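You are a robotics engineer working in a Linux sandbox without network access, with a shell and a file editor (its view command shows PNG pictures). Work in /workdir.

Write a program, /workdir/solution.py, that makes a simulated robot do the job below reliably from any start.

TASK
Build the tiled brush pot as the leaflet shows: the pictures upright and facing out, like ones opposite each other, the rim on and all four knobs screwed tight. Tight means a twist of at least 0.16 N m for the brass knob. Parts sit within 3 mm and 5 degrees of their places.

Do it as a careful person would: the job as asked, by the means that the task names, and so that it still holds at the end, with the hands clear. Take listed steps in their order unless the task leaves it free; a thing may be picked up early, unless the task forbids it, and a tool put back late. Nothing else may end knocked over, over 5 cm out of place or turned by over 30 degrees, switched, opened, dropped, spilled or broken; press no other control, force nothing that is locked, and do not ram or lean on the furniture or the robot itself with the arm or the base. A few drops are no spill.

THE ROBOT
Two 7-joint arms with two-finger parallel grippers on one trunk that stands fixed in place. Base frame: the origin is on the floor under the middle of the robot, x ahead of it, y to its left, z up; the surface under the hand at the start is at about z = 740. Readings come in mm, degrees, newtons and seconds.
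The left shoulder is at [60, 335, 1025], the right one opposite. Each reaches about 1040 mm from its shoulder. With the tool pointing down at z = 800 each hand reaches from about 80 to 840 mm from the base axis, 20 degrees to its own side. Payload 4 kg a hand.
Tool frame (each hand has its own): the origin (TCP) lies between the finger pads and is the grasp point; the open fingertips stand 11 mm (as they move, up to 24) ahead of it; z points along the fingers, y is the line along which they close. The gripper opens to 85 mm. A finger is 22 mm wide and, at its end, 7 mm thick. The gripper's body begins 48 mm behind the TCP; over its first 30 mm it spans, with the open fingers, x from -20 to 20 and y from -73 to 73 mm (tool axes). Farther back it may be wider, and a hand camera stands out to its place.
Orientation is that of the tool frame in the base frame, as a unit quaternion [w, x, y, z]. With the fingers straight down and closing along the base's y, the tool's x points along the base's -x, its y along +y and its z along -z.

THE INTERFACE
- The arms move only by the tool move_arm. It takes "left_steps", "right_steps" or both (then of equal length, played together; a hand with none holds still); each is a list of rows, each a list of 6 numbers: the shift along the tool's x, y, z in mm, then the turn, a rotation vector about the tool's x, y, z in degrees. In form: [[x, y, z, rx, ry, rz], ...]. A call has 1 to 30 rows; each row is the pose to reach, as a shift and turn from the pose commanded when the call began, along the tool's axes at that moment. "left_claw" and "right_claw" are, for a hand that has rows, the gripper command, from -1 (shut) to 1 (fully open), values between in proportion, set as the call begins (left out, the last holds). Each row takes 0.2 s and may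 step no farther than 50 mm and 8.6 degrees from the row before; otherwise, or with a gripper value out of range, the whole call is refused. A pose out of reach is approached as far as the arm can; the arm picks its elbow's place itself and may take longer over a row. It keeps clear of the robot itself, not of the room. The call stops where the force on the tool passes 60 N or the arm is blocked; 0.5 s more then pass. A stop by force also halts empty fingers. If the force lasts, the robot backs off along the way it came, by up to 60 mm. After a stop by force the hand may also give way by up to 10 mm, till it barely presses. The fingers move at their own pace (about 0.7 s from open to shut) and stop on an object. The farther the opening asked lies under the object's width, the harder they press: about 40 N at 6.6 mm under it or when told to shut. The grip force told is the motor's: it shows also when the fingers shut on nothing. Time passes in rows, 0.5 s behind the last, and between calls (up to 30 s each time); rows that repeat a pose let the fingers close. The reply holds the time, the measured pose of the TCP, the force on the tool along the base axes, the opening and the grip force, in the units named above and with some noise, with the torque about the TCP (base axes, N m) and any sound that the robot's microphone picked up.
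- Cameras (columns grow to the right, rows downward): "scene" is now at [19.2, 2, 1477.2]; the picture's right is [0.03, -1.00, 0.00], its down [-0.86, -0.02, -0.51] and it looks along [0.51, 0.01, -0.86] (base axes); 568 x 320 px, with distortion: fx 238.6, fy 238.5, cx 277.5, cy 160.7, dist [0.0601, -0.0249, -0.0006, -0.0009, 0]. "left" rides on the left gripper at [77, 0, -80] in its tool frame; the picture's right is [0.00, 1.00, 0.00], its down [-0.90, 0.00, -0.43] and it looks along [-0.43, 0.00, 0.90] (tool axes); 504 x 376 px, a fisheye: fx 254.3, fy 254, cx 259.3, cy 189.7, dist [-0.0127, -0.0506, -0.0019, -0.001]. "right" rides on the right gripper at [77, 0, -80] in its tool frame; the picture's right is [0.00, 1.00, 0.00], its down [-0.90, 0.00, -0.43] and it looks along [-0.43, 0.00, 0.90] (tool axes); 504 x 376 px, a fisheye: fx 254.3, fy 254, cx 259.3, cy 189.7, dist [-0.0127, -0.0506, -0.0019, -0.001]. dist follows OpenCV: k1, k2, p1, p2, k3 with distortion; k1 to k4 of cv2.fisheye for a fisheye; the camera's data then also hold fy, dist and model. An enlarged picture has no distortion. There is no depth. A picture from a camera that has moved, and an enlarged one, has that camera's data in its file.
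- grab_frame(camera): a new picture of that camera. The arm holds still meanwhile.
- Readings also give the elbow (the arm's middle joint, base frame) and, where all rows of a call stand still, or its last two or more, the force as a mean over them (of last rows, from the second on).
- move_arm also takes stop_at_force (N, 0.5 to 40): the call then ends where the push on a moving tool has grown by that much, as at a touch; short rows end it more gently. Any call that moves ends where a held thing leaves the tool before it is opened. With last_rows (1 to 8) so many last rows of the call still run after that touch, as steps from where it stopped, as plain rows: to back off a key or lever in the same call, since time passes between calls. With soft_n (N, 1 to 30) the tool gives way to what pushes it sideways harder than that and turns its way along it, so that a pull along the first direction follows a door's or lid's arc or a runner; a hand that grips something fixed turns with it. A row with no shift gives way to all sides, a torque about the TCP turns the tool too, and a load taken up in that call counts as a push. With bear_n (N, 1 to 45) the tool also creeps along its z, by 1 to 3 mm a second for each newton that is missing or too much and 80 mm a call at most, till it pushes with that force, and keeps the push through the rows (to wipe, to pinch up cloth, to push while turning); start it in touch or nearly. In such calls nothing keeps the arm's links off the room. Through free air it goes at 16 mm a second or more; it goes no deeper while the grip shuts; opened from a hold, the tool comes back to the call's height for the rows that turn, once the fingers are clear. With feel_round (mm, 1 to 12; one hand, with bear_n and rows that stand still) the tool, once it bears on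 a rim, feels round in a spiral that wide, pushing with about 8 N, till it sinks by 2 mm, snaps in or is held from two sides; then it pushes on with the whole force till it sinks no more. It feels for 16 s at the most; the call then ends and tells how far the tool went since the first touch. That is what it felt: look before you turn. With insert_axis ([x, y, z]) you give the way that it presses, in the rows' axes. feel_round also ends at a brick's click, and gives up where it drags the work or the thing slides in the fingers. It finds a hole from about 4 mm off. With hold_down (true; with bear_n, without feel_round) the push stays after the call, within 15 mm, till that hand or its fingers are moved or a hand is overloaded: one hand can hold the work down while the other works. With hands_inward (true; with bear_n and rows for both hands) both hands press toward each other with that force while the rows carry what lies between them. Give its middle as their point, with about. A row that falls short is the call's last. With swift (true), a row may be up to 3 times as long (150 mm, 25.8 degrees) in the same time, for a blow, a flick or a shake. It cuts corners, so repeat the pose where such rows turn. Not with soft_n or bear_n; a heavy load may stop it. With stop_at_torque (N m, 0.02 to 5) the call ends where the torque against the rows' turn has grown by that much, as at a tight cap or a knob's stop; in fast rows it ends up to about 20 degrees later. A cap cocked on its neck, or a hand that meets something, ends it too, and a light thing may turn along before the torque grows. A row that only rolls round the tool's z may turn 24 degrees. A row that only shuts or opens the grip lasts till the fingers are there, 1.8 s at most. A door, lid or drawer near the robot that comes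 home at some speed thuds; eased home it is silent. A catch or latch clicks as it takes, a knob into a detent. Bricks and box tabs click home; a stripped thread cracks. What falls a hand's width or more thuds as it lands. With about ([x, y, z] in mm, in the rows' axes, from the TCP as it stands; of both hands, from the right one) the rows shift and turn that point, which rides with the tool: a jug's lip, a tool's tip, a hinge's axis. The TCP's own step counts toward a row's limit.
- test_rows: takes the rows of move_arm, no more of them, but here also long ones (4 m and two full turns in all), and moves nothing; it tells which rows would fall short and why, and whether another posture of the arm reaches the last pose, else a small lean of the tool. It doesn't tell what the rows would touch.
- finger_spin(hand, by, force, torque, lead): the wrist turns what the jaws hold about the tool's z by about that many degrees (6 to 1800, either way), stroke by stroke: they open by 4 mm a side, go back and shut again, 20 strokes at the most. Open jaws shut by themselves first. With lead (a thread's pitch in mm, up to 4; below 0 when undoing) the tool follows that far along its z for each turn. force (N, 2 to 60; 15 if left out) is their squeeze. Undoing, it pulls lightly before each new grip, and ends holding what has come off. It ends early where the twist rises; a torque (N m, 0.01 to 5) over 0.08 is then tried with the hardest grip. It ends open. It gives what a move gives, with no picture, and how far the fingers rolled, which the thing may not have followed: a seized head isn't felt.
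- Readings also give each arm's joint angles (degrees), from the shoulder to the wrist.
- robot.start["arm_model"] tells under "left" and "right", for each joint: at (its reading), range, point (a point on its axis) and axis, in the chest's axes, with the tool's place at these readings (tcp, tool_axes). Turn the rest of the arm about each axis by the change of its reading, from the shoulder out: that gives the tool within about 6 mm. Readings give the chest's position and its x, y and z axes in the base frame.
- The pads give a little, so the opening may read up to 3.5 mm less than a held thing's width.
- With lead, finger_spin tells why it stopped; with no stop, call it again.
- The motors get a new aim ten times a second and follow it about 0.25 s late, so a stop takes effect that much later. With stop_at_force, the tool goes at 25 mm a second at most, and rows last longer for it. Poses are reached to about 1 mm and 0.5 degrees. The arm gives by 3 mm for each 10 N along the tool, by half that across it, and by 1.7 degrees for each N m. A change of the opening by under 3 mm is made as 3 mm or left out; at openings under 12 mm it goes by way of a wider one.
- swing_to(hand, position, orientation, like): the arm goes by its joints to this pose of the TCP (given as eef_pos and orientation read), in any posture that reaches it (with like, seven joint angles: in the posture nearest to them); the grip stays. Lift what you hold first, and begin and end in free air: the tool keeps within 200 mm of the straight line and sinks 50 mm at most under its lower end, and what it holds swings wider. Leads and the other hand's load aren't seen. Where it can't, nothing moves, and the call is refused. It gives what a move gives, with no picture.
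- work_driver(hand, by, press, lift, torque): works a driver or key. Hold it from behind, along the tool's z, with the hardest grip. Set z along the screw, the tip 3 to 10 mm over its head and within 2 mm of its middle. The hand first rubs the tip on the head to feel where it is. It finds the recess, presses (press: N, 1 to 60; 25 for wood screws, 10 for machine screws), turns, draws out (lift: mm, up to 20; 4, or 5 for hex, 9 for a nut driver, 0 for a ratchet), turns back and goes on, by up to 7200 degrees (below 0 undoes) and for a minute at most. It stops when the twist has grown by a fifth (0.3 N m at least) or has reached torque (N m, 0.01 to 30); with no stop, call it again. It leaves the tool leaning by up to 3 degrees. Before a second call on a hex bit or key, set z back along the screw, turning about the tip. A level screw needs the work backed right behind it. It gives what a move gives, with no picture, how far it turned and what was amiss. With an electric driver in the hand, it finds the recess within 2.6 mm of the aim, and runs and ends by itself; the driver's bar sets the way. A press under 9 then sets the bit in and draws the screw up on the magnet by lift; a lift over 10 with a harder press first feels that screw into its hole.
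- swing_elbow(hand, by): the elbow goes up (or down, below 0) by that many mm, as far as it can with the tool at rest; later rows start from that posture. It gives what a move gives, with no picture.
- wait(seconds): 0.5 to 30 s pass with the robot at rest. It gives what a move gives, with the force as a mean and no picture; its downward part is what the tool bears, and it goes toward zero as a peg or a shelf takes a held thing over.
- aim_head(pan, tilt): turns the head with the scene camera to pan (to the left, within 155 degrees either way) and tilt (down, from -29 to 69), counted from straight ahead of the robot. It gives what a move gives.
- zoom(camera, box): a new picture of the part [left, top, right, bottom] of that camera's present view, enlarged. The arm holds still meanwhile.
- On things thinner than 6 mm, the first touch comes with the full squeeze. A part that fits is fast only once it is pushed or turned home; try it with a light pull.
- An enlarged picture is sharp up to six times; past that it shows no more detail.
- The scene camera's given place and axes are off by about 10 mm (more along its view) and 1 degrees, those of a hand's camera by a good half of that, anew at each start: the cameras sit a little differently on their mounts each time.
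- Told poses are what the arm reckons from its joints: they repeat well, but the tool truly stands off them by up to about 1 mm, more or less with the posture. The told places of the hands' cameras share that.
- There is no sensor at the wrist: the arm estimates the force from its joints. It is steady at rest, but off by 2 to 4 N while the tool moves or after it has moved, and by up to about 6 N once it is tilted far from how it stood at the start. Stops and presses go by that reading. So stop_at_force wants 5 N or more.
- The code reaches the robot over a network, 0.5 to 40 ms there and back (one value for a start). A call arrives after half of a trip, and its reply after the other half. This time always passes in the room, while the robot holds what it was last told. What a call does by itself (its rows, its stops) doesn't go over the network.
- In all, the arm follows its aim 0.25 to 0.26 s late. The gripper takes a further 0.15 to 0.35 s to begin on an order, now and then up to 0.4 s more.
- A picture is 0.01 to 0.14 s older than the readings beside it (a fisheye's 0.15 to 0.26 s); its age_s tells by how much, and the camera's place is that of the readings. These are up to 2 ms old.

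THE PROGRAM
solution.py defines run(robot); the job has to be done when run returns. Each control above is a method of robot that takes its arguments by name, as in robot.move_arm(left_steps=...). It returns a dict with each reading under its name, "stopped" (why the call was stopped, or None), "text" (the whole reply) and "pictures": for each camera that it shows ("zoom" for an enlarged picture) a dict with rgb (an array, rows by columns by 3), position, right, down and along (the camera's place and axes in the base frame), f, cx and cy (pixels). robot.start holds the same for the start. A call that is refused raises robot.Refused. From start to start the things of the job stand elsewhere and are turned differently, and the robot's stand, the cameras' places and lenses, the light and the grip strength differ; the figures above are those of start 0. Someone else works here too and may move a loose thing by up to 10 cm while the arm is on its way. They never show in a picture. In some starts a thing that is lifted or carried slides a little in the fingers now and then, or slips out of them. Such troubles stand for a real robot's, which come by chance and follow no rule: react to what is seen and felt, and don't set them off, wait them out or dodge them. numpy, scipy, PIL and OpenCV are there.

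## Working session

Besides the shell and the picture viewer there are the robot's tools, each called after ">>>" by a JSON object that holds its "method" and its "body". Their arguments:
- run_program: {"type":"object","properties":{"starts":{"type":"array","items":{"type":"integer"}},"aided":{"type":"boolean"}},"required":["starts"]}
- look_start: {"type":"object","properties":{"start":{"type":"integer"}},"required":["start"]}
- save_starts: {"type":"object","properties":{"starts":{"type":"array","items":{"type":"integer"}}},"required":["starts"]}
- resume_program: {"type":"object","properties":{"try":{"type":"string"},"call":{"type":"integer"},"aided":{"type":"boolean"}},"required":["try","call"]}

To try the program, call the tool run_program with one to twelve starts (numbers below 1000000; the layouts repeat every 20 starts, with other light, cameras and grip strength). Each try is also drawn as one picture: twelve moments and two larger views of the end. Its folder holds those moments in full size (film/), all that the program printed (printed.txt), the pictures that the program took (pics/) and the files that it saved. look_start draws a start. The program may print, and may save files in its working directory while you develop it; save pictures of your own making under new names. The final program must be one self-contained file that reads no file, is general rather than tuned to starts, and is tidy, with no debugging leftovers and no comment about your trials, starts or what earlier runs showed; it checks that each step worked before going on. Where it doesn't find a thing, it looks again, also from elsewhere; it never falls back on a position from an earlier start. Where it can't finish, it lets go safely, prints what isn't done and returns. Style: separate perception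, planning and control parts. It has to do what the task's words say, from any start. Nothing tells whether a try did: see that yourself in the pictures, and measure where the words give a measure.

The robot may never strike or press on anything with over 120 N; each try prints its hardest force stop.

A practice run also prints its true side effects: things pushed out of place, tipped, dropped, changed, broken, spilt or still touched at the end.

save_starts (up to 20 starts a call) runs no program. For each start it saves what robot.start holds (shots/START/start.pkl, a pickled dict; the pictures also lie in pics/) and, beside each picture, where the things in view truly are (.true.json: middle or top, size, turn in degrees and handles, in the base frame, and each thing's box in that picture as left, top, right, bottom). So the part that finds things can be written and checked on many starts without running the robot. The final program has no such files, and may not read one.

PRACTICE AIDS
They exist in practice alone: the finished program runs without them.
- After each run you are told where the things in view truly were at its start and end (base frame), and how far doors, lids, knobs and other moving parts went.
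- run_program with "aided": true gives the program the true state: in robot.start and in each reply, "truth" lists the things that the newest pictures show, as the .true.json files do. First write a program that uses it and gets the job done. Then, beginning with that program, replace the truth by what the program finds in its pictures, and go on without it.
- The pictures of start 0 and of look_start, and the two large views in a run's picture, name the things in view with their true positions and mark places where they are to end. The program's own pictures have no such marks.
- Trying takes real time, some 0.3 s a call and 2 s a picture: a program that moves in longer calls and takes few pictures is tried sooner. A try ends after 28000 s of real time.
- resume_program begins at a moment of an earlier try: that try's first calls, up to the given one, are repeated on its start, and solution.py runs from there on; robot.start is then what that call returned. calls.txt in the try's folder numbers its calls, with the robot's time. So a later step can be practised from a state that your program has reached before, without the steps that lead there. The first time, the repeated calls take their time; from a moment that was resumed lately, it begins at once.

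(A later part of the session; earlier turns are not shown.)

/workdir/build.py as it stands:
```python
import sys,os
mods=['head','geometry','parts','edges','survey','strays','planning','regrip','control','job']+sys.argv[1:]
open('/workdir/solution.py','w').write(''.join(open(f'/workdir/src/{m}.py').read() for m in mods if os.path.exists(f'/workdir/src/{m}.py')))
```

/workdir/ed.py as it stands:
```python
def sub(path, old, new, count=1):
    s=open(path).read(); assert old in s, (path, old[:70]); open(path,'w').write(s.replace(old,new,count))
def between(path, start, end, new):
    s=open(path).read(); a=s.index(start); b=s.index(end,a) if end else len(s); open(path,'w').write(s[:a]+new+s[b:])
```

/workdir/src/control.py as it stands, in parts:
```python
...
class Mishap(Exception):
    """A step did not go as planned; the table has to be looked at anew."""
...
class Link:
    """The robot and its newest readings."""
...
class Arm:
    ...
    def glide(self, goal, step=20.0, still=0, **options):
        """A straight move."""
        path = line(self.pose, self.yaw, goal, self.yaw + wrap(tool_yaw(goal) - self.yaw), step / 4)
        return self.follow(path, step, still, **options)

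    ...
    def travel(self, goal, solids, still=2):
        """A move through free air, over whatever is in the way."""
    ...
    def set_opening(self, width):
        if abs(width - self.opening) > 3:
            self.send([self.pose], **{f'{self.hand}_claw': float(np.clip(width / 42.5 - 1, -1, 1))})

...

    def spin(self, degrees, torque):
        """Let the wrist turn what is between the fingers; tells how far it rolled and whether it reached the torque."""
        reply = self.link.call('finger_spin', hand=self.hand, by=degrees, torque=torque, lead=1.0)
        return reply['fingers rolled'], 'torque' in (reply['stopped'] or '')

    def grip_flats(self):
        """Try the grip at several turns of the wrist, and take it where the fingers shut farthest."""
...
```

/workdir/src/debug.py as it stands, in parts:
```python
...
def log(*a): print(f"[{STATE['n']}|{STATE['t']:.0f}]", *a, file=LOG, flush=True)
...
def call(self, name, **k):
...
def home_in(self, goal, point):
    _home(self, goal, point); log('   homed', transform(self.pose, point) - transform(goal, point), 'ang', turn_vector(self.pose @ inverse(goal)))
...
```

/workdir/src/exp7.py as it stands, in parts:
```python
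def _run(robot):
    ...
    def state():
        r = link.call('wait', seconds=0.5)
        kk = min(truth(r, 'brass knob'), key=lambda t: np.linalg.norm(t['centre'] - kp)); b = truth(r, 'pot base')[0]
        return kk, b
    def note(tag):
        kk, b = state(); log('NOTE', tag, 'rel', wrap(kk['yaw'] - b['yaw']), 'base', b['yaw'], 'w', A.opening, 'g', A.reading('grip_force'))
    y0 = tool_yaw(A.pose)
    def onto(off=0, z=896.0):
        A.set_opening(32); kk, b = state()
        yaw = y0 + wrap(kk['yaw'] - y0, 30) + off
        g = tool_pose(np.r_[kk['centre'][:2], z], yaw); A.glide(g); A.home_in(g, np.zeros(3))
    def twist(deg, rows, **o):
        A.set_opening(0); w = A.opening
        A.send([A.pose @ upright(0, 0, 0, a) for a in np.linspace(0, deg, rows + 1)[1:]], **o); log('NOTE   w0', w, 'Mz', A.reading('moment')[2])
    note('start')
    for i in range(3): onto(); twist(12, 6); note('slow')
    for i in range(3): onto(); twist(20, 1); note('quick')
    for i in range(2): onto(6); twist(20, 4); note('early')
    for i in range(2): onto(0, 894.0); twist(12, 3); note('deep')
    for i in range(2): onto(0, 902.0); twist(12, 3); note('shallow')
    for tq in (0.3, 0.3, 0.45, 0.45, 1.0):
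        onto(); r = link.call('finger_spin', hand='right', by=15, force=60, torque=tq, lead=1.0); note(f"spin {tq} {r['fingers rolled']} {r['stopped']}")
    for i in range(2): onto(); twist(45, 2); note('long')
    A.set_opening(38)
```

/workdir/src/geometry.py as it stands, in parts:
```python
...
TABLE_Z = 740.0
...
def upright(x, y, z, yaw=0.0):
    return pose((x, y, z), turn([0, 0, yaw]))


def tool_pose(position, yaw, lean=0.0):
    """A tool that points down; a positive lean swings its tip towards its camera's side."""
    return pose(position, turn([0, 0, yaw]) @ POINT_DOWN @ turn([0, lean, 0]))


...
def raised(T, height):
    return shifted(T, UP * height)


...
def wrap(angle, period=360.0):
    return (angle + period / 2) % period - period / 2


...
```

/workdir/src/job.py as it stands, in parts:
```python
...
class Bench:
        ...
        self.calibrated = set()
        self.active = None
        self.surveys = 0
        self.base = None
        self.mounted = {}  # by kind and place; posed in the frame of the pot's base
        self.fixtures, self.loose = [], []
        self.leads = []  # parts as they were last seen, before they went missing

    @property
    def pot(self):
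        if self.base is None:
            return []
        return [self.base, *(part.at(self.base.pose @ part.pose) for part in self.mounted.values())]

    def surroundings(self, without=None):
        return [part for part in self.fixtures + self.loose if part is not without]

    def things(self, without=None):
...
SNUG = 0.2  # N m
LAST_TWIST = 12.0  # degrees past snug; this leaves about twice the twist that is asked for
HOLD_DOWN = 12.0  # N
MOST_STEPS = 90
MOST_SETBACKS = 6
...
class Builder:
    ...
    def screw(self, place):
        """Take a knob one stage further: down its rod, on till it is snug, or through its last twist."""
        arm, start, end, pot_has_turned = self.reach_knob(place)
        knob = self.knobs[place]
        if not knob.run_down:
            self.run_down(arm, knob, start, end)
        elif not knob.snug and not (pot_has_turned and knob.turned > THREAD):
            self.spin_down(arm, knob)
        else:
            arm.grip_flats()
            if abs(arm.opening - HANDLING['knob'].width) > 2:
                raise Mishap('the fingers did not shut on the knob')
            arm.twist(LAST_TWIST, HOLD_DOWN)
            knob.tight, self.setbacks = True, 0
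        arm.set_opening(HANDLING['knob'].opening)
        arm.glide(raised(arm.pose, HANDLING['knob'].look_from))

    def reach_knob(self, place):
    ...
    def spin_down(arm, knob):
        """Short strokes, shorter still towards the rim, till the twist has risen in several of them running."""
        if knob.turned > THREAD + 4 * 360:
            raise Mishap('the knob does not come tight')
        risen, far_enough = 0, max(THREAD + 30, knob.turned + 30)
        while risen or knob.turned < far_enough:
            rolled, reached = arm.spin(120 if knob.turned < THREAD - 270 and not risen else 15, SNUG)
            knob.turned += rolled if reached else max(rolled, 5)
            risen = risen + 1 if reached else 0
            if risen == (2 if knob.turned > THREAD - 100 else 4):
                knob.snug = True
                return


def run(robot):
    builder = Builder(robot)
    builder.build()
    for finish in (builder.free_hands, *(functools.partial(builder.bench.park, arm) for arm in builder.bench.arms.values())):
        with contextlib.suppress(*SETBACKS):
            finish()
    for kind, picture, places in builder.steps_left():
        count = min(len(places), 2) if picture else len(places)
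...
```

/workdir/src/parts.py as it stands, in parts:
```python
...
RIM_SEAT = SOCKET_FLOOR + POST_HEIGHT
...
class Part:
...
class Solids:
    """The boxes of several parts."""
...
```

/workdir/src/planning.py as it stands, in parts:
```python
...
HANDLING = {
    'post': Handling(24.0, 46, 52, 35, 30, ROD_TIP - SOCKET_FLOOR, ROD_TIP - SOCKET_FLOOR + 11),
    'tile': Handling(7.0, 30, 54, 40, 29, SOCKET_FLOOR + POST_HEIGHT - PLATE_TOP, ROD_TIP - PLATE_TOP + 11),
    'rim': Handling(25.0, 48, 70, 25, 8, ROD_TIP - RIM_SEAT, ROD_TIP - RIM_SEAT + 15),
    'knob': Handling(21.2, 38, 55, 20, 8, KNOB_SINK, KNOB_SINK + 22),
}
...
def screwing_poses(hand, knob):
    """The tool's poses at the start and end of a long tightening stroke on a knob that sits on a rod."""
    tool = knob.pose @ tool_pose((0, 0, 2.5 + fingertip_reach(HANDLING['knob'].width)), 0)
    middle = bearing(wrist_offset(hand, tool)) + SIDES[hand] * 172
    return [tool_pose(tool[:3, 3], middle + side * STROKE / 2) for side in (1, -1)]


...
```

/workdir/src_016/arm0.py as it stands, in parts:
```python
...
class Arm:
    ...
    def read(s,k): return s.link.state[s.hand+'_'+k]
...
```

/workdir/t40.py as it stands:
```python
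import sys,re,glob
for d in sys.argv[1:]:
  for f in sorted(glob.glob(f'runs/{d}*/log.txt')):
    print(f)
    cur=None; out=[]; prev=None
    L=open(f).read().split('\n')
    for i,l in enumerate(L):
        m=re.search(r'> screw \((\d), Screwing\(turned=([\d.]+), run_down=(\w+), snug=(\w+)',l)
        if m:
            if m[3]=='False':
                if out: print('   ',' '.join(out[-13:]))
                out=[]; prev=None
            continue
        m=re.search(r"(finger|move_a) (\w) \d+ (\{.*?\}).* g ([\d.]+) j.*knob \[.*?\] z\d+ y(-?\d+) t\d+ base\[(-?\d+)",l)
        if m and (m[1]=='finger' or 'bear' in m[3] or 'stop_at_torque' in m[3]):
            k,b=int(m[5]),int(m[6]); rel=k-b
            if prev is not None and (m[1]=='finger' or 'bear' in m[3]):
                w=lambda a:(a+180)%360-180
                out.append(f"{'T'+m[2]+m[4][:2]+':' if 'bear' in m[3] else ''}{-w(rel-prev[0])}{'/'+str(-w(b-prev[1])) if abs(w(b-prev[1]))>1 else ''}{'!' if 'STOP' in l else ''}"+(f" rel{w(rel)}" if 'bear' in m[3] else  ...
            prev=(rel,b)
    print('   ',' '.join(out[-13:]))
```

```bash
cd /workdir; python - <<'E'
s=open('src/exp7.py').read()
a=s.index("    note('start')")
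s=s[:a]+'''    note('start')
    log('NOTE y0', y0)
    phase = wrap(k['yaw'] - y0, 30) - (k['yaw'] - y0)
    def onto(off=0, z=896.0):
        A.set_opening(32); kk, b = state()
        g = tool_pose(np.r_[kk['centre'][:2], z], kk['yaw'] + phase - 22.5 + off); A.glide(g); A.home_in(g, np.zeros(3))
    for tq in (0.2, 0.24, 0.28, 0.32, 0.36, 0.4, 0.5):
        onto(2); r = link.call('finger_spin', hand='right', by=20, force=60, torque=tq, lead=1.0); note(f"spin {tq} {r['fingers rolled']} {r['strokes']} {r['stopped']}")
    for i in range(2): onto(); twist(12, 6); note('slow')
    for i in range(3): onto(); twist(20, 1); note('quick')
    for i in range(2): onto(); twist(90, 4); note('long')
    for i in range(2): onto(); twist(72, 3, swift=True); note('swift')
    for tq in (0.24, 0.28, 0.32, 0.36):
        onto(2); r = link.call('finger_spin', hand='right', by=20, force=60, torque=tq, lead=1.0); note(f"spin {tq} {r['fingers rolled']} {r['strokes']} {r['stopped']}")
    A.set_opening(38)
'''
open('src/exp8.py','w').write(s)
E
python build.py debug exp8
```

```text
(no output)
```

>>> {"method": "resume_program", "body": {"try": "029_start65", "call": 455, "aided": true}}

```text
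start 65: the program ran to its end; ended at 1072 s after 147 calls; force stops 0; side effects: none; picture: runs/032_start65/film.png
truly, at the start (base frame, mm): pot base middle [468.0, -141.0, 809.0], turned -176.0 degrees; grooved post middle [382.0, 62.0, 804.0], turned -111.0 degrees; tall fish tile middle [426.0, -306.0, 802.0], turned -89.0 degrees; grooved post middle [441.0, 41.0, 804.0], turned -21.0 degrees; tall flower tile middle [488.0, -305.0, 802.0], turned -89.0 degrees; grooved post middle [499.0, 19.0, 804.0], turned -111.0 degrees; tall fish tile middle [550.0, -304.0, 802.0], turned -89.0 degrees; grooved post middle [557.0, -3.0, 804.0], turned 159.0 degrees; tall flower tile middle [612.0, -303.0, 802.0], turned -89.0 degrees; square rim middle [432.0, 276.0, 746.0], turned -37.0 degrees; brass knob middle [551.0, -480.0, 749.0], turned 73.0 degrees; brass knob middle [578.0, -431.0, 749.0], turned -154.0 degrees; brass knob middle [447.0, -509.0, 749.0], turned 159.0 degrees; brass knob middle [667.0, -458.0, 749.0], turned 129.0 degrees; tile rack middle [519.0, -305.0, 759.0], turned -89.0 degrees; peg stand middle [470.0, 30.0, 757.0], turned -111.0 degrees
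truly, at the end (base frame, mm): pot base middle [402.0, -27.0, 809.0], turned -38.0 degrees; grooved post middle [339.0, -34.0, 804.0], turned -38.0 degrees; tall fish tile middle [367.0, 1.0, 807.0], turned -128.0 degrees; grooved post middle [465.0, -21.0, 804.0], turned 142.0 degrees; tall flower tile middle [374.0, -62.0, 807.0], turned -38.0 degrees; grooved post middle [410.0, -91.0, 804.0], turned 50.0 degrees; tall fish tile middle [437.0, -56.0, 807.0], turned 52.0 degrees; grooved post middle [395.0, 36.0, 804.0], turned -129.0 degrees; tall flower tile middle [431.0, 8.0, 807.0], turned 141.0 degrees; square rim middle [402.0, -28.0, 863.0], turned 52.0 degrees; brass knob middle [551.0, -480.0, 749.0], turned 73.0 degrees; brass knob middle [578.0, -431.0, 749.0], turned -154.0 degrees; brass knob middle [409.0, -91.0, 878.0], turned -9.0 degrees; brass knob middle [667.0, -458.0, 749.0], turned 129.0 degrees; peg stand middle [483.0, 51.0, 757.0], turned -120.0 degrees; tile rack middle [519.0, -305.0, 759.0], turned -89.0 degrees
end t 1072.1 calls 145 pictures 0 cpu 1 MB 108
```

```bash
cd /workdir; grep 'NOTE\|Trace' runs/032_start65/log.txt | cut -c1-200
```

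```text
[2|831] NOTE start rel 37.0 base -177.0 w 38.4 g 0.1
[2|831] NOTE y0 -39.045425326612204
[9|850] NOTE spin 0.2 2.0 2 the twist at the wrist rose to the torque asked for rel 36.0 base -177.0 w 31.6 g 0.2
[14|865] NOTE spin 0.24 2.0 2 the twist at the wrist rose to the torque asked for rel 35.0 base -177.0 w 31.6 g 0.0
[21|883] NOTE spin 0.28 2.0 2 the twist at the wrist rose to the torque asked for rel 35.0 base -177.0 w 31.6 g 0.1
[28|901] NOTE spin 0.32 2.0 2 the twist at the wrist rose to the torque asked for rel 35.0 base -177.0 w 32.0 g 0.1
[33|909] NOTE spin 0.36 20.0 1 None rel 34.0 base -177.0 w 32.0 g 0.1
[40|920] NOTE spin 0.4 20.0 1 None rel 34.0 base -177.0 w 32.0 g 0.1
[47|931] NOTE spin 0.5 20.0 1 None rel 34.0 base -177.0 w 32.0 g 0.1
[55|939] NOTE   w0 20.8 Mz 0.34
[56|940] NOTE slow rel 33.0 base -177.0 w 21.6 g 27.7
[62|947] NOTE   w0 20.8 Mz 0.21
[63|948] NOTE slow rel 32.0 base -178.0 w 21.2 g 27.5
[71|955] NOTE   w0 20.8 Mz 0.26
[72|956] NOTE quick rel 32.0 base -178.0 w 22.0 g 27.8
[81|964] NOTE   w0 20.8 Mz 0.12
[82|966] NOTE quick rel 32.0 base -179.0 w 22.0 g 27.8
[88|972] NOTE   w0 20.8 Mz 0.16
[89|973] NOTE quick rel 32.0 base -179.0 w 22.0 g 27.8
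[96|980] NOTE   w0 20.8 Mz 0.19
[97|981] NOTE long rel 31.0 base 104.0 w 21.6 g 27.9
[105|990] NOTE   w0 20.8 Mz 0.05
[106|991] NOTE long rel 32.0 base 27.0 w 21.6 g 27.6
[112|998] NOTE   w0 20.8 Mz 0.08
[113|999] NOTE swift rel 31.0 base -35.0 w 21.2 g 27.6
[119|1006] NOTE   w0 20.8 Mz 0.13
[120|1007] NOTE swift rel 31.0 base -37.0 w 22.0 g 27.7
[127|1027] NOTE spin 0.24 2.0 2 the twist at the wrist rose to the torque asked for rel 30.0 base -37.0 w 31.6 g 0.1
[133|1043] NOTE spin 0.28 2.0 2 the twist at the wrist rose to the torque asked for rel 30.0 base -38.0 w 32.0 g 0.0
[138|1060] NOTE spin 0.32 20.0 2 None rel 29.0 base -38.0 w 32.0 g 0.1
[144|1071] NOTE spin 0.36 20.0 1 None rel 29.0 base -38.0 w 32.0 g 0.0
```

```bash
cd /workdir; python t40.py 01 020 021 022 023 024 025 026 2>/dev/null | grep -v '^ *$' | awk '/^runs/{h=$0;next}{if(h){print h;h=""};print}' | cut -c1-130 | tail -90
```

```text
runs/023_start0/log.txt
    15 15 14 15 15 15 15 15 15 15 20! 6! Tl40:0 rel-30
    16 15 15 15 15 15 15 15 15 14 10! 2! Tl40:0 rel153
    15 15 15 15 15 15 15 15 15 16 5! 0! Tl40:4 rel-142
    15 15 14 15 15 15 15 15 16 15 16! 3! Tl40:0 rel149
runs/024_start20/log.txt
    15 15 15 15 16 15 15 15 15 4 10! 1! Tr44:6 rel151
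    15 16 15 15 15 15 15 15 3 5 3! 3! Tr44:5/5 rel-28
runs/024_start22/log.txt
    15 15 15 15 15 15 15 14 5 8 8! 2! Tl28:0 rel-174
    15 15 16 15 15 14 15 15 14 4 6! 5! Tr26:0 rel62
    15 15 15 15 16 15 16 15 6 10 8! 6! Tr27:1 rel-126
runs/024_start23/log.txt
    16 15 13 15 15 15 15 15 15 11 12! 7! Tr44:5 rel-92
    15 15 15 15 15 15 15 15 15 15 8! 6! Tr44:3 rel32
    15 17 16 15 15 15 14 9 13 0 2! 2! Tr44:10 rel-29
    15 15 15 15 15 15 15 15 14 3 7! 1! Tr44:5 rel57
runs/024_start24/log.txt
    15 15 16 15 15 10 15 15 13 0 7! 3! Tr32:3 rel158
    15 15 15 15 15 15 14 7 14 0 9! 5! Tl32:1 rel28
    15 15 15 14 15 15 15 15 8 5 7! 2! Tr32:4 rel64
    14 15 15 15 15 15 11 11 4! 0 2! 2! Tr32:1 rel91
runs/024_start25/log.txt
    15 15 15 14 15 15 15 14 -1 3 5! 2! Tr42:9 rel27
    15 15 15 15 15 15 15 15 13 1 2! 6! Tr41:0/12 rel-85
    15 15 15 15 15 15 15 15 8 16 1! 2! Tr42:9 rel26
    15 15 15 15 15 15 16 14 16 16 6! 7! Tr42:4 rel-33
runs/024_start32/log.txt
    15 15 15 12 14 15 15 14 1 5 5! 3! Tr37:6 rel-37
    14 15 15 15 15 16 15 15 16 9 0 5! 2!
runs/024_start34/log.txt
    15 14 15 14 6 15 15 14 16 15 12! 1! Tl30:2 rel-87
    16 15 15 13 15 15 15 15 11 2 12! 3! Tr30:1 rel-62
runs/024_start35/log.txt
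    15 14 16 15 15 14 16 15 15 15 14! 3! Tl30:9 rel118
    15 15 15 15 15 15 15 15 15 15 14! 6! Tl30:0 rel-2
    15 15 15 15 15 15 15 15 16 12 12! 1! Tr30:7 rel-1
    15 15 15 16 15 15 16 15 15 4 7! 2! Tr30:5 rel-59
runs/024_start36/log.txt
    15 16 15 15 15 14 15 10 13 0 7! 3! Tl38:9 rel145
    15 15 15 15 15 15 16 15 15 13 13! 8! Tl38:4 rel117
    15 15 15 15 15 15 14 15 3 5 2! 5! Tl38:7 rel53
    15 15 15 15 15 14 15 13 1 0 2! 1! Tl38:7 rel-179
runs/024_start37/log.txt
    15 15 16 15 15 15 16 15 11 6 4! 2! Tr36:7 rel178
```

```bash
cd /workdir; grep -n -i "twelve\|12-sided\|dodec\|prism(" src/*.py | grep -v exp | head; python - <<'E'
from ed import *
between('src/control.py','    def spin(self, degrees, torque):','    @property\n    def is_contorted','''    def spin(self, degrees, torque, squeeze):
        """Let the wrist turn what is between the fingers; tells how far it rolled and whether it reached the torque."""
        reply = self.link.call('finger_spin', hand=self.hand, by=degrees, torque=torque, force=squeeze, lead=1.0)
        return reply['fingers rolled'], 'torque' in (reply['stopped'] or '')

    def find_flats(self):
        """Try the grip at several turns of the wrist and go to where the fingers shut farthest; tells how far."""
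        opening, tries = self.opening, []
        for tool in [self.pose @ upright(0, 0, 0, angle) for angle in range(0, 48, 8)]:
            self.glide(tool)
            self.set_opening(0)
            tries.append((self.opening, tool))
            self.set_opening(opening)
        width, tool = min(reversed(tries), key=lambda one: one[0])
        self.home_in(tool, np.zeros(3))
        return width

''')
sub('src/job.py','''LAST_TWIST = 12.0  # degrees past snug; this leaves about twice the twist that is asked for
HOLD_DOWN = 12.0  # N
''','''LAST_TWISTS = (0.21, 0.25, 0.3, 0.3)  # N m; the first of them is already more than is asked for
LIGHT_GRIP, HARDEST_GRIP = 15.0, 60.0  # N
''')
sub('src/job.py','''            arm.grip_flats()
            if abs(arm.opening - HANDLING['knob'].width) > 2:
                raise Mishap('the fingers did not shut on the knob')
            arm.twist(LAST_TWIST, HOLD_DOWN)
            knob.tight, self.setbacks = True, 0
        arm.set_opening(HANDLING['knob'].opening)
        arm.glide(raised(arm.pose, HANDLING['knob'].look_from))
''','''            knob.snug = knob.tight = self.tighten(arm)
            self.setbacks = 0 if knob.tight else self.setbacks + 1
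        arm.set_opening(HANDLING['knob'].opening)
        arm.glide(raised(arm.pose, HANDLING['knob'].look_from))
''')
sub('src/job.py','or through its last twist."""','or through its last twists."""')
sub('src/job.py',"and not risen else 15, SNUG)","and not risen else 15, SNUG, LIGHT_GRIP)")
sub('src/job.py','''                knob.snug = True
                return

''','''                knob.snug = True
                return

    @staticmethod
    def tighten(arm):
        """Turn a snug knob by its flats, ever harder, till the grip or the pot gives; tells whether it is tight."""
        if abs(arm.find_flats() - HANDLING['knob'].width) > 2:
            raise Mishap('the fingers did not shut on the knob')
        return any(list(itertools.takewhile(lambda torque: arm.spin(10, torque, HARDEST_GRIP)[1], LAST_TWISTS)))

''')
E
cat ed.py; sed -n '/def spin(/,/def is_contorted/p' src/control.py; tail -3 runs/029_start65/calls.txt | cut -c1-150
cat > src/exp9.py <<'E'
def _run(robot):
    link = Link(robot); A = Arm(link, 'right')
    def truth(r, name): return [t for t in r.get('truth') or STATE['truth'] if t['name'] == name]
    r = link.call('zoom', camera='scene', box=[100, 0, 500, 320])
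    b = truth(r, 'pot base')[0]; base = Part('base', upright(*b['centre'][:2], TABLE_Z, b['yaw']))
    S = Solids([base, Part('rim', base.pose @ upright(0, 0, RIM_SEAT + 22))])
    for kp in [np.array(t['centre'], float) for t in truth(r, 'brass knob')]:
        r = link.call('zoom', camera='scene', box=[100, 0, 500, 320])
        k = min(truth(r, 'brass knob'), key=lambda t: np.linalg.norm(t['centre'] - kp))
        start, _ = screwing_poses('right', Part('knob', upright(*k['centre'][:2], 869, 0)))
        A.set_opening(38); A.travel(raised(start, 55), S); A.glide(raised(start, 15)); A.home_in(start, np.zeros(3))
        log('NOTE knob', k['centre'], k['yaw'], Builder.tighten(A))
        A.set_opening(38); A.glide(raised(A.pose, 55))
E
python build.py debug exp9
```

```text
src/parts.py:192:    """A narrow foot, a twelve-sided collar and a dome."""
def sub(path, old, new, count=1):
    s=open(path).read(); assert old in s, (path, old[:70]); open(path,'w').write(s.replace(old,new,count))
def between(path, start, end, new):
    s=open(path).read(); a=s.index(start); b=s.index(end,a) if end else len(s); open(path,'w').write(s[:a]+new+s[b:])
    def spin(self, degrees, torque, squeeze):
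        """Let the wrist turn what is between the fingers; tells how far it rolled and whether it reached the torque."""
        reply = self.link.call('finger_spin', hand=self.hand, by=degrees, torque=torque, force=squeeze, lead=1.0)
        return reply['fingers rolled'], 'torque' in (reply['stopped'] or '')

    def find_flats(self):
        """Try the grip at several turns of the wrist and go to where the fingers shut farthest; tells how far."""
        opening, tries = self.opening, []
        for tool in [self.pose @ upright(0, 0, 0, angle) for angle in range(0, 48, 8)]:
            self.glide(tool)
            self.set_opening(0)
            tries.append((self.opening, tool))
            self.set_opening(opening)
        width, tool = min(reversed(tries), key=lambda one: one[0])
        self.home_in(tool, np.zeros(3))
        return width

    @property
    def is_contorted(self):
845 1866.3 s move_arm
846 1867.8 s move_arm
847 1870.3 s move_arm
```

>>> {"method": "resume_program", "body": {"try": "029_start65", "call": 847, "aided": true}}

```text
start 65: the program ran to its end; ended at 2105 s after 125 calls; force stops 0; side effects: none; picture: runs/033_start65/film.png
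truly, at the start (base frame, mm): pot base middle [468.0, -141.0, 809.0], turned -176.0 degrees; grooved post middle [382.0, 62.0, 804.0], turned -111.0 degrees; tall fish tile middle [426.0, -306.0, 802.0], turned -89.0 degrees; grooved post middle [441.0, 41.0, 804.0], turned -21.0 degrees; tall flower tile middle [488.0, -305.0, 802.0], turned -89.0 degrees; grooved post middle [499.0, 19.0, 804.0], turned -111.0 degrees; tall fish tile middle [550.0, -304.0, 802.0], turned -89.0 degrees; grooved post middle [557.0, -3.0, 804.0], turned 159.0 degrees; tall flower tile middle [612.0, -303.0, 802.0], turned -89.0 degrees; square rim middle [432.0, 276.0, 746.0], turned -37.0 degrees; brass knob middle [551.0, -480.0, 749.0], turned 73.0 degrees; brass knob middle [578.0, -431.0, 749.0], turned -154.0 degrees; brass knob middle [447.0, -509.0, 749.0], turned 159.0 degrees; brass knob middle [667.0, -458.0, 749.0], turned 129.0 degrees; tile rack middle [519.0, -305.0, 759.0], turned -89.0 degrees; peg stand middle [470.0, 30.0, 757.0], turned -111.0 degrees
truly, at the end (base frame, mm): pot base middle [464.0, -135.0, 809.0], turned -179.0 degrees; grooved post middle [508.0, -90.0, 804.0], turned -179.0 degrees; tall fish tile middle [509.0, -135.0, 807.0], turned 91.0 degrees; grooved post middle [419.0, -181.0, 804.0], turned 1.0 degrees; grooved post middle [418.0, -91.0, 804.0], turned -90.0 degrees; tall fish tile middle [419.0, -136.0, 807.0], turned -89.0 degrees; grooved post middle [509.0, -180.0, 804.0], turned 90.0 degrees; tall flower tile middle [464.0, -180.0, 807.0], turned 0.0 degrees; square rim middle [463.0, -134.0, 863.0], turned -89.0 degrees; brass knob middle [509.0, -180.0, 878.0], turned 92.0 degrees; brass knob middle [508.0, -90.0, 878.0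], turned -121.0 degrees; brass knob middle [418.0, -91.0, 878.0], turned -142.0 degrees; brass knob middle [419.0, -181.0, 878.0], turned 143.0 degrees; tile rack middle [519.0, -305.0, 759.0], turned -89.0 degrees; peg stand middle [470.0, 30.0, 757.0], turned -111.0 degrees; unfired teal cup middle [469.0, 580.0, 762.0], turned -95.0 degrees
end t 2105.1 calls 123 pictures 0 cpu 2 MB 108
```

```bash
cd /workdir; grep 'NOTE\|Trace\|finger\|Error\|Mishap' runs/033_start65/log.txt | sed 's/ F \[.*Mz//' | cut -c1-200
```

```text
[29|1916]       finger r 0 {'by': 10, 'torque': 0.21, 'force': 60.0, 'lead': 1.0} [ 508.7 -179.7  895.3] 0.16 STOP | knob [  0.3  -0.3 -17.3] z869 y93 t0 base[-179.0]
[29|1916]    ! finger_spin ['fingers rolled: 1.0', 'strokes: 2', 'stopped: the twist at the wrist rose to the torque asked for']
[30|1929]       finger r 0 {'by': 10, 'torque': 0.25, 'force': 60.0, 'lead': 1.0} [ 508.4 -179.6  895.3] 0.02 STOP | knob [  0.6  -0.4 -17.3] z869 y92 t0 base[-179.0]
[30|1929]    ! finger_spin ['fingers rolled: 1.0', 'strokes: 2', 'stopped: the twist at the wrist rose to the torque asked for']
[31|1942]       finger r 0 {'by': 10, 'torque': 0.3, 'force': 60.0, 'lead': 1.0} [ 508.4 -179.6  895.4] 0.09 STOP | knob [  0.6  -0.4 -17.4] z869 y92 t0 base[-179.0]
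[31|1942]    ! finger_spin ['fingers rolled: 0.0', 'strokes: 2', 'stopped: the twist at the wrist rose to the torque asked for']
[32|1947]       finger r 0 {'by': 10, 'torque': 0.3, 'force': 60.0, 'lead': 1.0} [ 508.3 -179.6  895.3] 0.02  | knob [  0.7  -0.4 -17.3] z869 y91 t0 base[-179.0]
[32|1947]    ! finger_spin ['fingers rolled: 10.0', 'strokes: 1']
[32|1947] NOTE knob [509.0, -180.0, 878.0] 97.0 True
[61|1989]       finger r 0 {'by': 10, 'torque': 0.21, 'force': 60.0, 'lead': 1.0} [509.2 -90.3 896. ] 0.05 STOP | knob [ -1.2   0.3 -18. ] z869 y-120 t0 base[-179.0]
[61|1989]    ! finger_spin ['fingers rolled: 1.0', 'strokes: 2', 'stopped: the twist at the wrist rose to the torque asked for']
[62|2002]       finger r 0 {'by': 10, 'torque': 0.25, 'force': 60.0, 'lead': 1.0} [509.2 -90.4 896. ] 0.13 STOP | knob [ -1.2   0.4 -18. ] z869 y-120 t0 base[-179.0]
[62|2002]    ! finger_spin ['fingers rolled: 0.0', 'strokes: 2', 'stopped: the twist at the wrist rose to the torque asked for']
[63|2007]       finger r 0 {'by': 10, 'torque': 0.3, 'force': 60.0, 'lead': 1.0} [509.1 -90.2 896. ] 0.08  | knob [ -1.1   0.2 -18. ] z869 y-121 t0 base[-179.0]
[63|2007]    ! finger_spin ['fingers rolled: 10.0', 'strokes: 1']
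[63|2007] NOTE knob [508.0, -90.0, 878.0] -117.0 True
[91|2043]       finger r 0 {'by': 10, 'torque': 0.21, 'force': 60.0, 'lead': 1.0} [417.7 -90.5 895.4] -0.02  | knob [  0.3  -0.5 -17.4] z869 y-142 t0 base[-179.0]
[91|2043]    ! finger_spin ['fingers rolled: 10.0', 'strokes: 1']
[91|2043] NOTE knob [418.0, -91.0, 878.0] -142.0 False
[119|2085]       finger r 0 {'by': 10, 'torque': 0.21, 'force': 60.0, 'lead': 1.0} [ 419.3 -181.   895.4] 0.04 STOP | knob [ -0.3   0.  -17.4] z869 y145 t0 base[-179.0]
[119|2085]    ! finger_spin ['fingers rolled: 0.0', 'strokes: 2', 'stopped: the twist at the wrist rose to the torque asked for']
[120|2098]       finger r 0 {'by': 10, 'torque': 0.25, 'force': 60.0, 'lead': 1.0} [ 419.1 -180.7  895.3] 0.1 STOP | knob [ -0.1  -0.3 -17.3] z869 y144 t0 base[-179.0]
[120|2098]    ! finger_spin ['fingers rolled: 0.0', 'strokes: 2', 'stopped: the twist at the wrist rose to the torque asked for']
[121|2103]       finger r 0 {'by': 10, 'torque': 0.3, 'force': 60.0, 'lead': 1.0} [ 419.  -180.4  895.3] 0.1  | knob [  0.   -0.6 -17.3] z869 y143 t0 base[-179.0]
[121|2103]    ! finger_spin ['fingers rolled: 10.0', 'strokes: 1']
[121|2103] NOTE knob [419.0, -181.0, 878.0] 146.0 True
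```

```bash
cd /workdir; grep -v 'fit#' runs/033_start65/log.txt | awk -F'[][|]' '$2>=8 && $2<=120' | grep "claw': -1.0\|homed\|finger r" | sed 's/ F \[[^]]*\]//' | cut -c1-230
```

```text
[8|1881]    homed [ 0.4  0.3 -0.6] ang [-0.2 -0.1 -0.1]
[10|1883]       move_a r 1 {'right_claw': -1.0} [ 509.2 -180.2  895. ] w 20.4 g 28.0 j [ 22  31   6  94  -3  55 147] Mz -0.05  | knob [ -0.2   0.2 -17. ] z869 y97 t0 base[-179.0]
[13|1886]       move_a r 1 {'right_claw': -1.0} [ 509.3 -180.3  895.3] w 21.2 g 28.0 j [ 23  31   8  94  -4  55 139] Mz 0.0  | knob [ -0.3   0.3 -17.3] z869 y97 t0 base[-179.0]
[16|1890]       move_a r 1 {'right_claw': -1.0} [ 509.4 -179.7  895.3] w 22.0 g 28.0 j [ 24  30   9  94  -5  55 132] Mz 0.06  | knob [ -0.4  -0.3 -17.3] z869 y97 t0 base[-179.0]
[19|1893]       move_a r 1 {'right_claw': -1.0} [ 509.4 -179.8  896. ] w 22.0 g 28.0 j [ 27  31  12  94  -7  55 126] Mz 0.16  | knob [ -0.4  -0.2 -18. ] z869 y97 t0 base[-179.0]
[22|1897]       move_a r 1 {'right_claw': -1.0} [ 509.6 -180.   894.9] w 21.6 g 28.0 j [ 28  31  14  94  -8  55 119] Mz -0.08  | knob [ -0.6   0.  -16.9] z869 y97 t0 base[-179.0]
[25|1900]       move_a r 1 {'right_claw': -1.0} [ 509.2 -179.6  895. ] w 20.8 g 28.0 j [ 29  31  16  94  -9  55 112] Mz -0.04  | knob [ -0.2  -0.4 -17. ] z869 y97 t0 base[-179.0]
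[28|1904]    homed [-0.1  0.4 -0.4] ang [ 0.1 -0.1  0.1]
[29|1916]       finger r 0 {'by': 10, 'torque': 0.21, 'force': 60.0, 'lead': 1.0} [ 508.7 -179.7  895.3] w 31.6 g 0.0 j [ 22  30   5  94  -3  54 144] Mz 0.16 STOP | knob [  0.3  -0.3 -17.3] z869 y93 t0 base[-179.0]
[30|1929]       finger r 0 {'by': 10, 'torque': 0.25, 'force': 60.0, 'lead': 1.0} [ 508.4 -179.6  895.3] w 31.6 g 0.0 j [ 22  30   5  94  -3  54 141] Mz 0.02 STOP | knob [  0.6  -0.4 -17.3] z869 y92 t0 base[-179.0]
[31|1942]       finger r 0 {'by': 10, 'torque': 0.3, 'force': 60.0, 'lead': 1.0} [ 508.4 -179.6  895.4] w 32.0 g 0.0 j [ 22  30   5  94  -3  54 139] Mz 0.09 STOP | knob [  0.6  -0.4 -17.4] z869 y92 t0 base[-179.0]
[32|1947]       finger r 0 {'by': 10, 'torque': 0.3, 'force': 60.0, 'lead': 1.0} [ 508.3 -179.6  895.3] w 31.6 g 0.0 j [ 22  30   5  94  -3  54 128] Mz 0.02  | knob [  0.7  -0.4 -17.3] z869 y91 t0 base[-179.0]
[41|1955]    homed [-0.1 -0.5 -0.1] ang [-0.2 -0.1  0.1]
[43|1957]       move_a r 1 {'right_claw': -1.0} [507.7 -90.  895.8] w 20.8 g 28.0 j [ 26  35  -2  86   1  59 142] Mz 0.09  | knob [  0.3   0.  -17.8] z869 y-117 t0 base[-179.0]
[46|1961]       move_a r 1 {'right_claw': -1.0} [508.7 -90.1 896.1] w 21.6 g 28.0 j [ 28  34   0  87   1  58 134] Mz 0.06  | knob [ -0.7   0.1 -18.1] z869 y-117 t0 base[-179.0]
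[49|1964]       move_a r 1 {'right_claw': -1.0} [507.7 -89.8 896.3] w 22.0 g 28.0 j [ 29  34   2  86  -1  58 129] Mz 0.13  | knob [  0.3  -0.2 -18.3] z869 y-117 t0 base[-179.0]
[52|1968]       move_a r 1 {'right_claw': -1.0} [508.1 -90.  896.2] w 22.0 g 28.0 j [ 30  34   4  87  -2  58 121] Mz 0.11  | knob [ -0.1   0.  -18.2] z869 y-117 t0 base[-179.0]
[55|1971]       move_a r 1 {'right_claw': -1.0} [508.1 -89.7 895.8] w 21.2 g 28.0 j [ 32  34   6  87  -3  58 114] Mz -0.01  | knob [ -0.1  -0.3 -17.8] z869 y-117 t0 base[-179.0]
[58|1975]       move_a r 1 {'right_claw': -1.0} [508.6 -90.3 895.3] w 20.8 g 28.0 j [ 33  34   7  86  -4  58 107] Mz -0.01  | knob [ -0.6   0.3 -17.3] z869 y-117 t0 base[-179.0]
[60|1977]    homed [ 0.2 -0.3  0.1] ang [-0.1 -0.  -0.3]
[61|1989]       finger r 0 {'by': 10, 'torque': 0.21, 'force': 60.0, 'lead': 1.0} [509.2 -90.3 896. ] w 31.6 g 0.0 j [ 33  34   8  86  -5  58 103] Mz 0.05 STOP | knob [ -1.2   0.3 -18. ] z869 y-120 t0 base[-179.0]
[62|2002]       finger r 0 {'by': 10, 'torque': 0.25, 'force': 60.0, 'lead': 1.0} [509.2 -90.4 896. ] w 31.6 g 0.0 j [ 33  35   8  86  -5  58 101] Mz 0.13 STOP | knob [ -1.2   0.4 -18. ] z869 y-120 t0 base[-179.0]
[63|2007]       finger r 0 {'by': 10, 'torque': 0.3, 'force': 60.0, 'lead': 1.0} [509.1 -90.2 896. ] w 31.6 g 0.0 j [33 35  8 86 -5 58 90] Mz 0.08  | knob [ -1.1   0.2 -18. ] z869 y-121 t0 base[-179.0]
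[71|2016]    homed [-0.1  0.3  0.3] ang [ 0.1 -0.   0.1]
[73|2018]       move_a r 1 {'right_claw': -1.0} [418.  -91.1 895.4] w 22.0 g 28.0 j [ 27  26  -8 102   4  51 138] Mz -0.17  | knob [  0.    0.1 -17.4] z869 y-142 t0 base[-179.0]
[76|2021]       move_a r 1 {'right_claw': -1.0} [418.1 -91.  895.5] w 22.0 g 28.0 j [ 30  26  -4 102   2  51 133] Mz -0.07  | knob [ -0.1   0.  -17.5] z869 y-142 t0 base[-179.0]
[79|2025]       move_a r 1 {'right_claw': -1.0} [417.9 -90.8 895.9] w 21.6 g 27.0 j [ 31  26  -2 102   1  51 126] Mz 0.09  | knob [  0.1  -0.2 -17.9] z869 y-142 t0 base[-179.0]
[82|2028]       move_a r 1 {'right_claw': -1.0} [417.3 -90.6 896.1] w 20.8 g 28.0 j [ 32  26  -1 103   0  50 119] Mz 0.1  | knob [  0.7  -0.4 -18.1] z869 y-142 t0 base[-179.0]
[85|2032]       move_a r 1 {'right_claw': -1.0} [418.2 -90.7 896.1] w 20.8 g 28.0 j [ 34  26   0 102   0  51 111] Mz 0.11  | knob [ -0.2  -0.3 -18.1] z869 y-142 t0 base[-179.0]
[88|2035]       move_a r 1 {'right_claw': -1.0} [417.9 -90.8 896.1] w 21.6 g 28.0 j [ 35  26   2 102  -1  50 105] Mz 0.0  | knob [  0.1  -0.2 -18.1] z869 y-142 t0 base[-179.0]
[90|2038]    homed [-0.1  0.1 -0.5] ang [ 0.2 -0.1 -0.3]
[91|2043]       finger r 0 {'by': 10, 'torque': 0.21, 'force': 60.0, 'lead': 1.0} [417.7 -90.5 895.4] w 31.6 g 0.0 j [ 33  26   0 102   0  50 101] Mz -0.02  | knob [  0.3  -0.5 -17.4] z869 y-142 t0 base[-179.0]
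[97|2050]    homed [ 0.2  0.  -0.1] ang [ 0.   0.  -0.4]
[99|2051]       move_a r 1 {'right_claw': -1.0} [ 419.3 -180.8  895.9] w 20.8 g 28.0 j [ 19  21  -3 110   1  47 141] Mz 0.23  | knob [ -0.3  -0.2 -17.9] z869 y146 t0 base[-179.0]
[102|2055]       move_a r 1 {'right_claw': -1.0} [ 419.6 -180.9  895.6] w 21.6 g 28.0 j [ 21  21  -1 110   1  48 134] Mz 0.12  | knob [ -0.6  -0.1 -17.6] z869 y146 t0 base[-179.0]
[105|2058]       move_a r 1 {'right_claw': -1.0} [ 419.3 -180.9  895.5] w 22.0 g 28.0 j [ 22  21   0 110   0  47 127] Mz 0.09  | knob [ -0.3  -0.1 -17.5] z869 y146 t0 base[-179.0]
[108|2062]       move_a r 1 {'right_claw': -1.0} [ 419.5 -181.   895.5] w 22.0 g 28.0 j [ 23  21   1 110   0  47 120] Mz 0.08  | knob [ -0.5   0.  -17.5] z869 y146 t0 base[-179.0]
[111|2065]       move_a r 1 {'right_claw': -1.0} [ 418.8 -180.5  895.7] w 21.6 g 28.0 j [ 24  21   2 110  -1  47 113] Mz -0.05  | knob [  0.2  -0.5 -17.7] z869 y146 t0 base[-179.0]
[114|2069]       move_a r 1 {'right_claw': -1.0} [ 419.3 -181.4  895.5] w 20.8 g 28.0 j [ 25  21   4 110  -2  47 106] Mz 0.01  | knob [ -0.3   0.4 -17.5] z869 y147 t0 base[-179.0]
[118|2073]    homed [-0.4  0.  -0.2] ang [ 0.   0.  -0.5]
[119|2085]       finger r 0 {'by': 10, 'torque': 0.21, 'force': 60.0, 'lead': 1.0} [ 419.3 -181.   895.4] w 31.6 g 0.0 j [ 26  21   5 110  -2  47 101] Mz 0.04 STOP | knob [ -0.3   0.  -17.4] z869 y145 t0 base[-179.0]
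[120|2098]       finger r 0 {'by': 10, 'torque': 0.25, 'force': 60.0, 'lead': 1.0} [ 419.1 -180.7  895.3] w 31.6 g 0.0 j [ 26  21   5 110  -2  47  98] Mz 0.1 STOP | knob [ -0.1  -0.3 -17.3] z869 y144 t0 base[-179.0]
```

```bash
cd /workdir; python - <<'E'
from ed import *
between('src/control.py','    def find_flats(self):','    @property\n    def is_contorted','''    def find_flats(self, sides):
        """Try the grip at several turns of the wrist and stop just short of where it is narrowest; tells its mean width."""
        start, opening = self.pose, self.opening
        angles, widths = np.linspace(0, 360 / sides, 6, endpoint=False), []
        for angle in angles:
            self.glide(start @ upright(0, 0, 0, angle))
            self.set_opening(0)
            widths.append(self.opening)
            self.set_opening(opening)
        narrowest = np.angle(-np.exp(1j * sides * np.radians(angles)) @ widths, deg=True) % 360 / sides
        self.glide(start @ upright(0, 0, 0, narrowest - 2.5), still=1)
        return np.mean(widths)

''')
sub('src/job.py',"arm.find_flats()","arm.find_flats(KNOB_FLATS)")
sub('src/job.py',"LAST_TWISTS = (0.21, 0.25, 0.3, 0.3)  #","KNOB_FLATS = 8  # as the fingers feel them\nLAST_TWISTS = (0.21, 0.26, 0.3)  #")
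sub('src/job.py',"arm.spin(10, torque, HARDEST_GRIP)","arm.spin(12, torque, HARDEST_GRIP)")
E
sed -n 186,205p src/parts.py; python build.py debug exp9
```

```text
    boxes = [box(60, 12.5, 0, RIM_HEIGHT, y=side) for side in (-47.5, 47.5)]
    boxes += [box(12.5, 60, 0, RIM_HEIGHT, x=side) for side in (-47.5, 47.5)]
    return Shape.build(edges, boxes, 4.0)


def knob_shape():
    """A narrow foot, a twelve-sided collar and a dome."""
    dome = [(10.3, 13.3), (8.5, 16.4), (6.35, 17.9), (3.2, 19.0), (0.3, 19.4)]
    edges = prism_edges(polygon(11.0, 12), 4.15, 13.3) + lathe_edges(dome, 24)
    underside = prism_edges(polygon(7.0, 24), 0, 4.15) + prism_edges(polygon(3.3, 16)[::-1], 0, 1)
    edges += [edge for edge in underside if edge[0][2] == 0]
    boxes = [box(10, 4.3, 4.2, 13.3), box(4.3, 10, 4.2, 13.3), box(7.4, 7.4, 4.2, 14), box(5, 5, 0, 17), box(3, 3, 0, 18.5)]
    return Shape.build(edges, boxes, 1.2)


def plain_shape(half_x, half_y, height, spacing):
    return Shape.build(prism_edges(rectangle(half_x, half_y), 0, height), [box(half_x, half_y, 0, height)], spacing, 2)


def holder_shape(half_width, fixture):
```

>>> {"method": "resume_program", "body": {"try": "029_start65", "call": 847, "aided": true}}

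```text
start 65: the program ran to its end; ended at 2132 s after 122 calls; force stops 0; side effects: none; picture: runs/034_start65/film.png
truly, at the start (base frame, mm): pot base middle [468.0, -141.0, 809.0], turned -176.0 degrees; grooved post middle [382.0, 62.0, 804.0], turned -111.0 degrees; tall fish tile middle [426.0, -306.0, 802.0], turned -89.0 degrees; grooved post middle [441.0, 41.0, 804.0], turned -21.0 degrees; tall flower tile middle [488.0, -305.0, 802.0], turned -89.0 degrees; grooved post middle [499.0, 19.0, 804.0], turned -111.0 degrees; tall fish tile middle [550.0, -304.0, 802.0], turned -89.0 degrees; grooved post middle [557.0, -3.0, 804.0], turned 159.0 degrees; tall flower tile middle [612.0, -303.0, 802.0], turned -89.0 degrees; square rim middle [432.0, 276.0, 746.0], turned -37.0 degrees; brass knob middle [551.0, -480.0, 749.0], turned 73.0 degrees; brass knob middle [578.0, -431.0, 749.0], turned -154.0 degrees; brass knob middle [447.0, -509.0, 749.0], turned 159.0 degrees; brass knob middle [667.0, -458.0, 749.0], turned 129.0 degrees; tile rack middle [519.0, -305.0, 759.0], turned -89.0 degrees; peg stand middle [470.0, 30.0, 757.0], turned -111.0 degrees
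truly, at the end (base frame, mm): pot base middle [464.0, -136.0, 809.0], turned -179.0 degrees; grooved post middle [508.0, -90.0, 804.0], turned -179.0 degrees; tall fish tile middle [509.0, -135.0, 807.0], turned 90.0 degrees; grooved post middle [419.0, -181.0, 804.0], turned 1.0 degrees; grooved post middle [418.0, -91.0, 804.0], turned -90.0 degrees; tall fish tile middle [419.0, -136.0, 807.0], turned -89.0 degrees; grooved post middle [509.0, -180.0, 804.0], turned 90.0 degrees; tall flower tile middle [464.0, -180.0, 807.0], turned 0.0 degrees; square rim middle [463.0, -135.0, 863.0], turned -89.0 degrees; brass knob middle [509.0, -180.0, 878.0], turned 92.0 degrees; brass knob middle [508.0, -90.0, 878.0], turned -120.0 degrees; brass knob middle [418.0, -91.0, 878.0], turned -145.0 degrees; brass knob middle [419.0, -181.0, 878.0], turned 143.0 degrees; tile rack middle [519.0, -305.0, 759.0], turned -89.0 degrees; peg stand middle [470.0, 30.0, 757.0], turned -111.0 degrees; unfired teal cup middle [469.0, 580.0, 762.0], turned -95.0 degrees
end t 2131.8 calls 120 pictures 0 cpu 2 MB 109
```

```bash
cd /workdir; grep 'NOTE\|Trace\|finger r\|Error\|Mishap' runs/034_start65/log.txt | sed 's/ F \[[^]]*\]//' | cut -c1-230
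```

```text
[26|1912]       finger r 0 {'by': 12, 'torque': 0.21, 'force': 60.0, 'lead': 1.0} [ 509.  -179.7  896.3] w 31.6 g 0.0 j [ 29  31  17  94 -10  55 108] Mz 0.06 STOP | knob [  0.   -0.3 -18.3] z869 y95 t0 base[-179.0]
[27|1926]       finger r 0 {'by': 12, 'torque': 0.26, 'force': 60.0, 'lead': 1.0} [ 509.  -179.7  896.5] w 32.0 g 0.0 j [ 30  31  18  94 -10  55 102] Mz -0.08 STOP | knob [  0.   -0.3 -18.5] z869 y93 t0 base[-179.0]
[28|1931]       finger r 0 {'by': 12, 'torque': 0.3, 'force': 60.0, 'lead': 1.0} [ 509.1 -179.8  896.5] w 31.6 g 0.0 j [26 30 11 94 -6 55 86] Mz -0.15  | knob [ -0.1  -0.2 -18.5] z869 y92 t0 base[-179.0]
[28|1931] NOTE knob [509.0, -180.0, 878.0] 97.0 True
[56|1974]       finger r 0 {'by': 12, 'torque': 0.21, 'force': 60.0, 'lead': 1.0} [507.9 -89.7 895.5] w 31.6 g 0.0 j [ 30  34   3  86  -2  58 102] Mz -0.01 STOP | knob [  0.1  -0.3 -17.5] z869 y-118 t0 base[-179.0]
[57|1987]       finger r 0 {'by': 12, 'torque': 0.26, 'force': 60.0, 'lead': 1.0} [507.7 -89.3 895.6] w 31.6 g 0.0 j [ 30  34   3  86  -2  58 100] Mz 0.0 STOP | knob [  0.3  -0.7 -17.6] z869 y-120 t0 base[-179.0]
[58|2000]       finger r 0 {'by': 12, 'torque': 0.3, 'force': 60.0, 'lead': 1.0} [507.8 -89.4 895.7] w 32.0 g 0.0 j [30 34  3 86 -2 58 97] Mz 0.1 STOP | knob [  0.2  -0.6 -17.7] z869 y-120 t0 base[-179.0]
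[58|2000] NOTE knob [508.0, -90.0, 878.0] -117.0 True
[85|2042]       finger r 0 {'by': 12, 'torque': 0.21, 'force': 60.0, 'lead': 1.0} [417.5 -91.  895.7] w 31.6 g 0.0 j [ 31  26  -3 102   1  51 113] Mz 0.04 STOP | knob [  0.5   0.  -17.7] z869 y-144 t0 base[-179.0]
[86|2054]       finger r 0 {'by': 12, 'torque': 0.26, 'force': 60.0, 'lead': 1.0} [417.5 -90.9 895.7] w 31.6 g 0.0 j [ 31  26  -3 102   1  51 111] Mz 0.15 STOP | knob [  0.5  -0.1 -17.7] z869 y-145 t0 base[-179.0]
[87|2060]       finger r 0 {'by': 12, 'torque': 0.3, 'force': 60.0, 'lead': 1.0} [417.5 -90.5 895.7] w 31.6 g 0.0 j [ 27  26  -7 102   4  51  96] Mz 0.24  | knob [  0.5  -0.5 -17.7] z869 y-145 t0 base[-179.0]
[87|2060] NOTE knob [418.0, -91.0, 878.0] -142.0 True
[116|2103]       finger r 0 {'by': 12, 'torque': 0.21, 'force': 60.0, 'lead': 1.0} [ 419.2 -181.6  895.5] w 31.6 g 0.0 j [ 20  21  -2 110   1  47  97] Mz 0.16 STOP | knob [ -0.2   0.6 -17.5] z869 y145 t0 base[-179.0]
[117|2116]       finger r 0 {'by': 12, 'torque': 0.26, 'force': 60.0, 'lead': 1.0} [ 419.4 -181.8  895.5] w 31.6 g 0.0 j [ 20  21  -2 110   1  47  95] Mz 0.06 STOP | knob [ -0.4   0.8 -17.5] z869 y144 t0 base[-179.0]
[118|2129]       finger r 0 {'by': 12, 'torque': 0.3, 'force': 60.0, 'lead': 1.0} [ 419.4 -181.7  895.4] w 31.6 g 0.0 j [ 17  22  -6 110   3  48  81] Mz 0.03  | knob [ -0.4   0.7 -17.4] z869 y143 t0 base[-179.0]
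[118|2129] NOTE knob [419.0, -181.0, 878.0] 146.0 True
```

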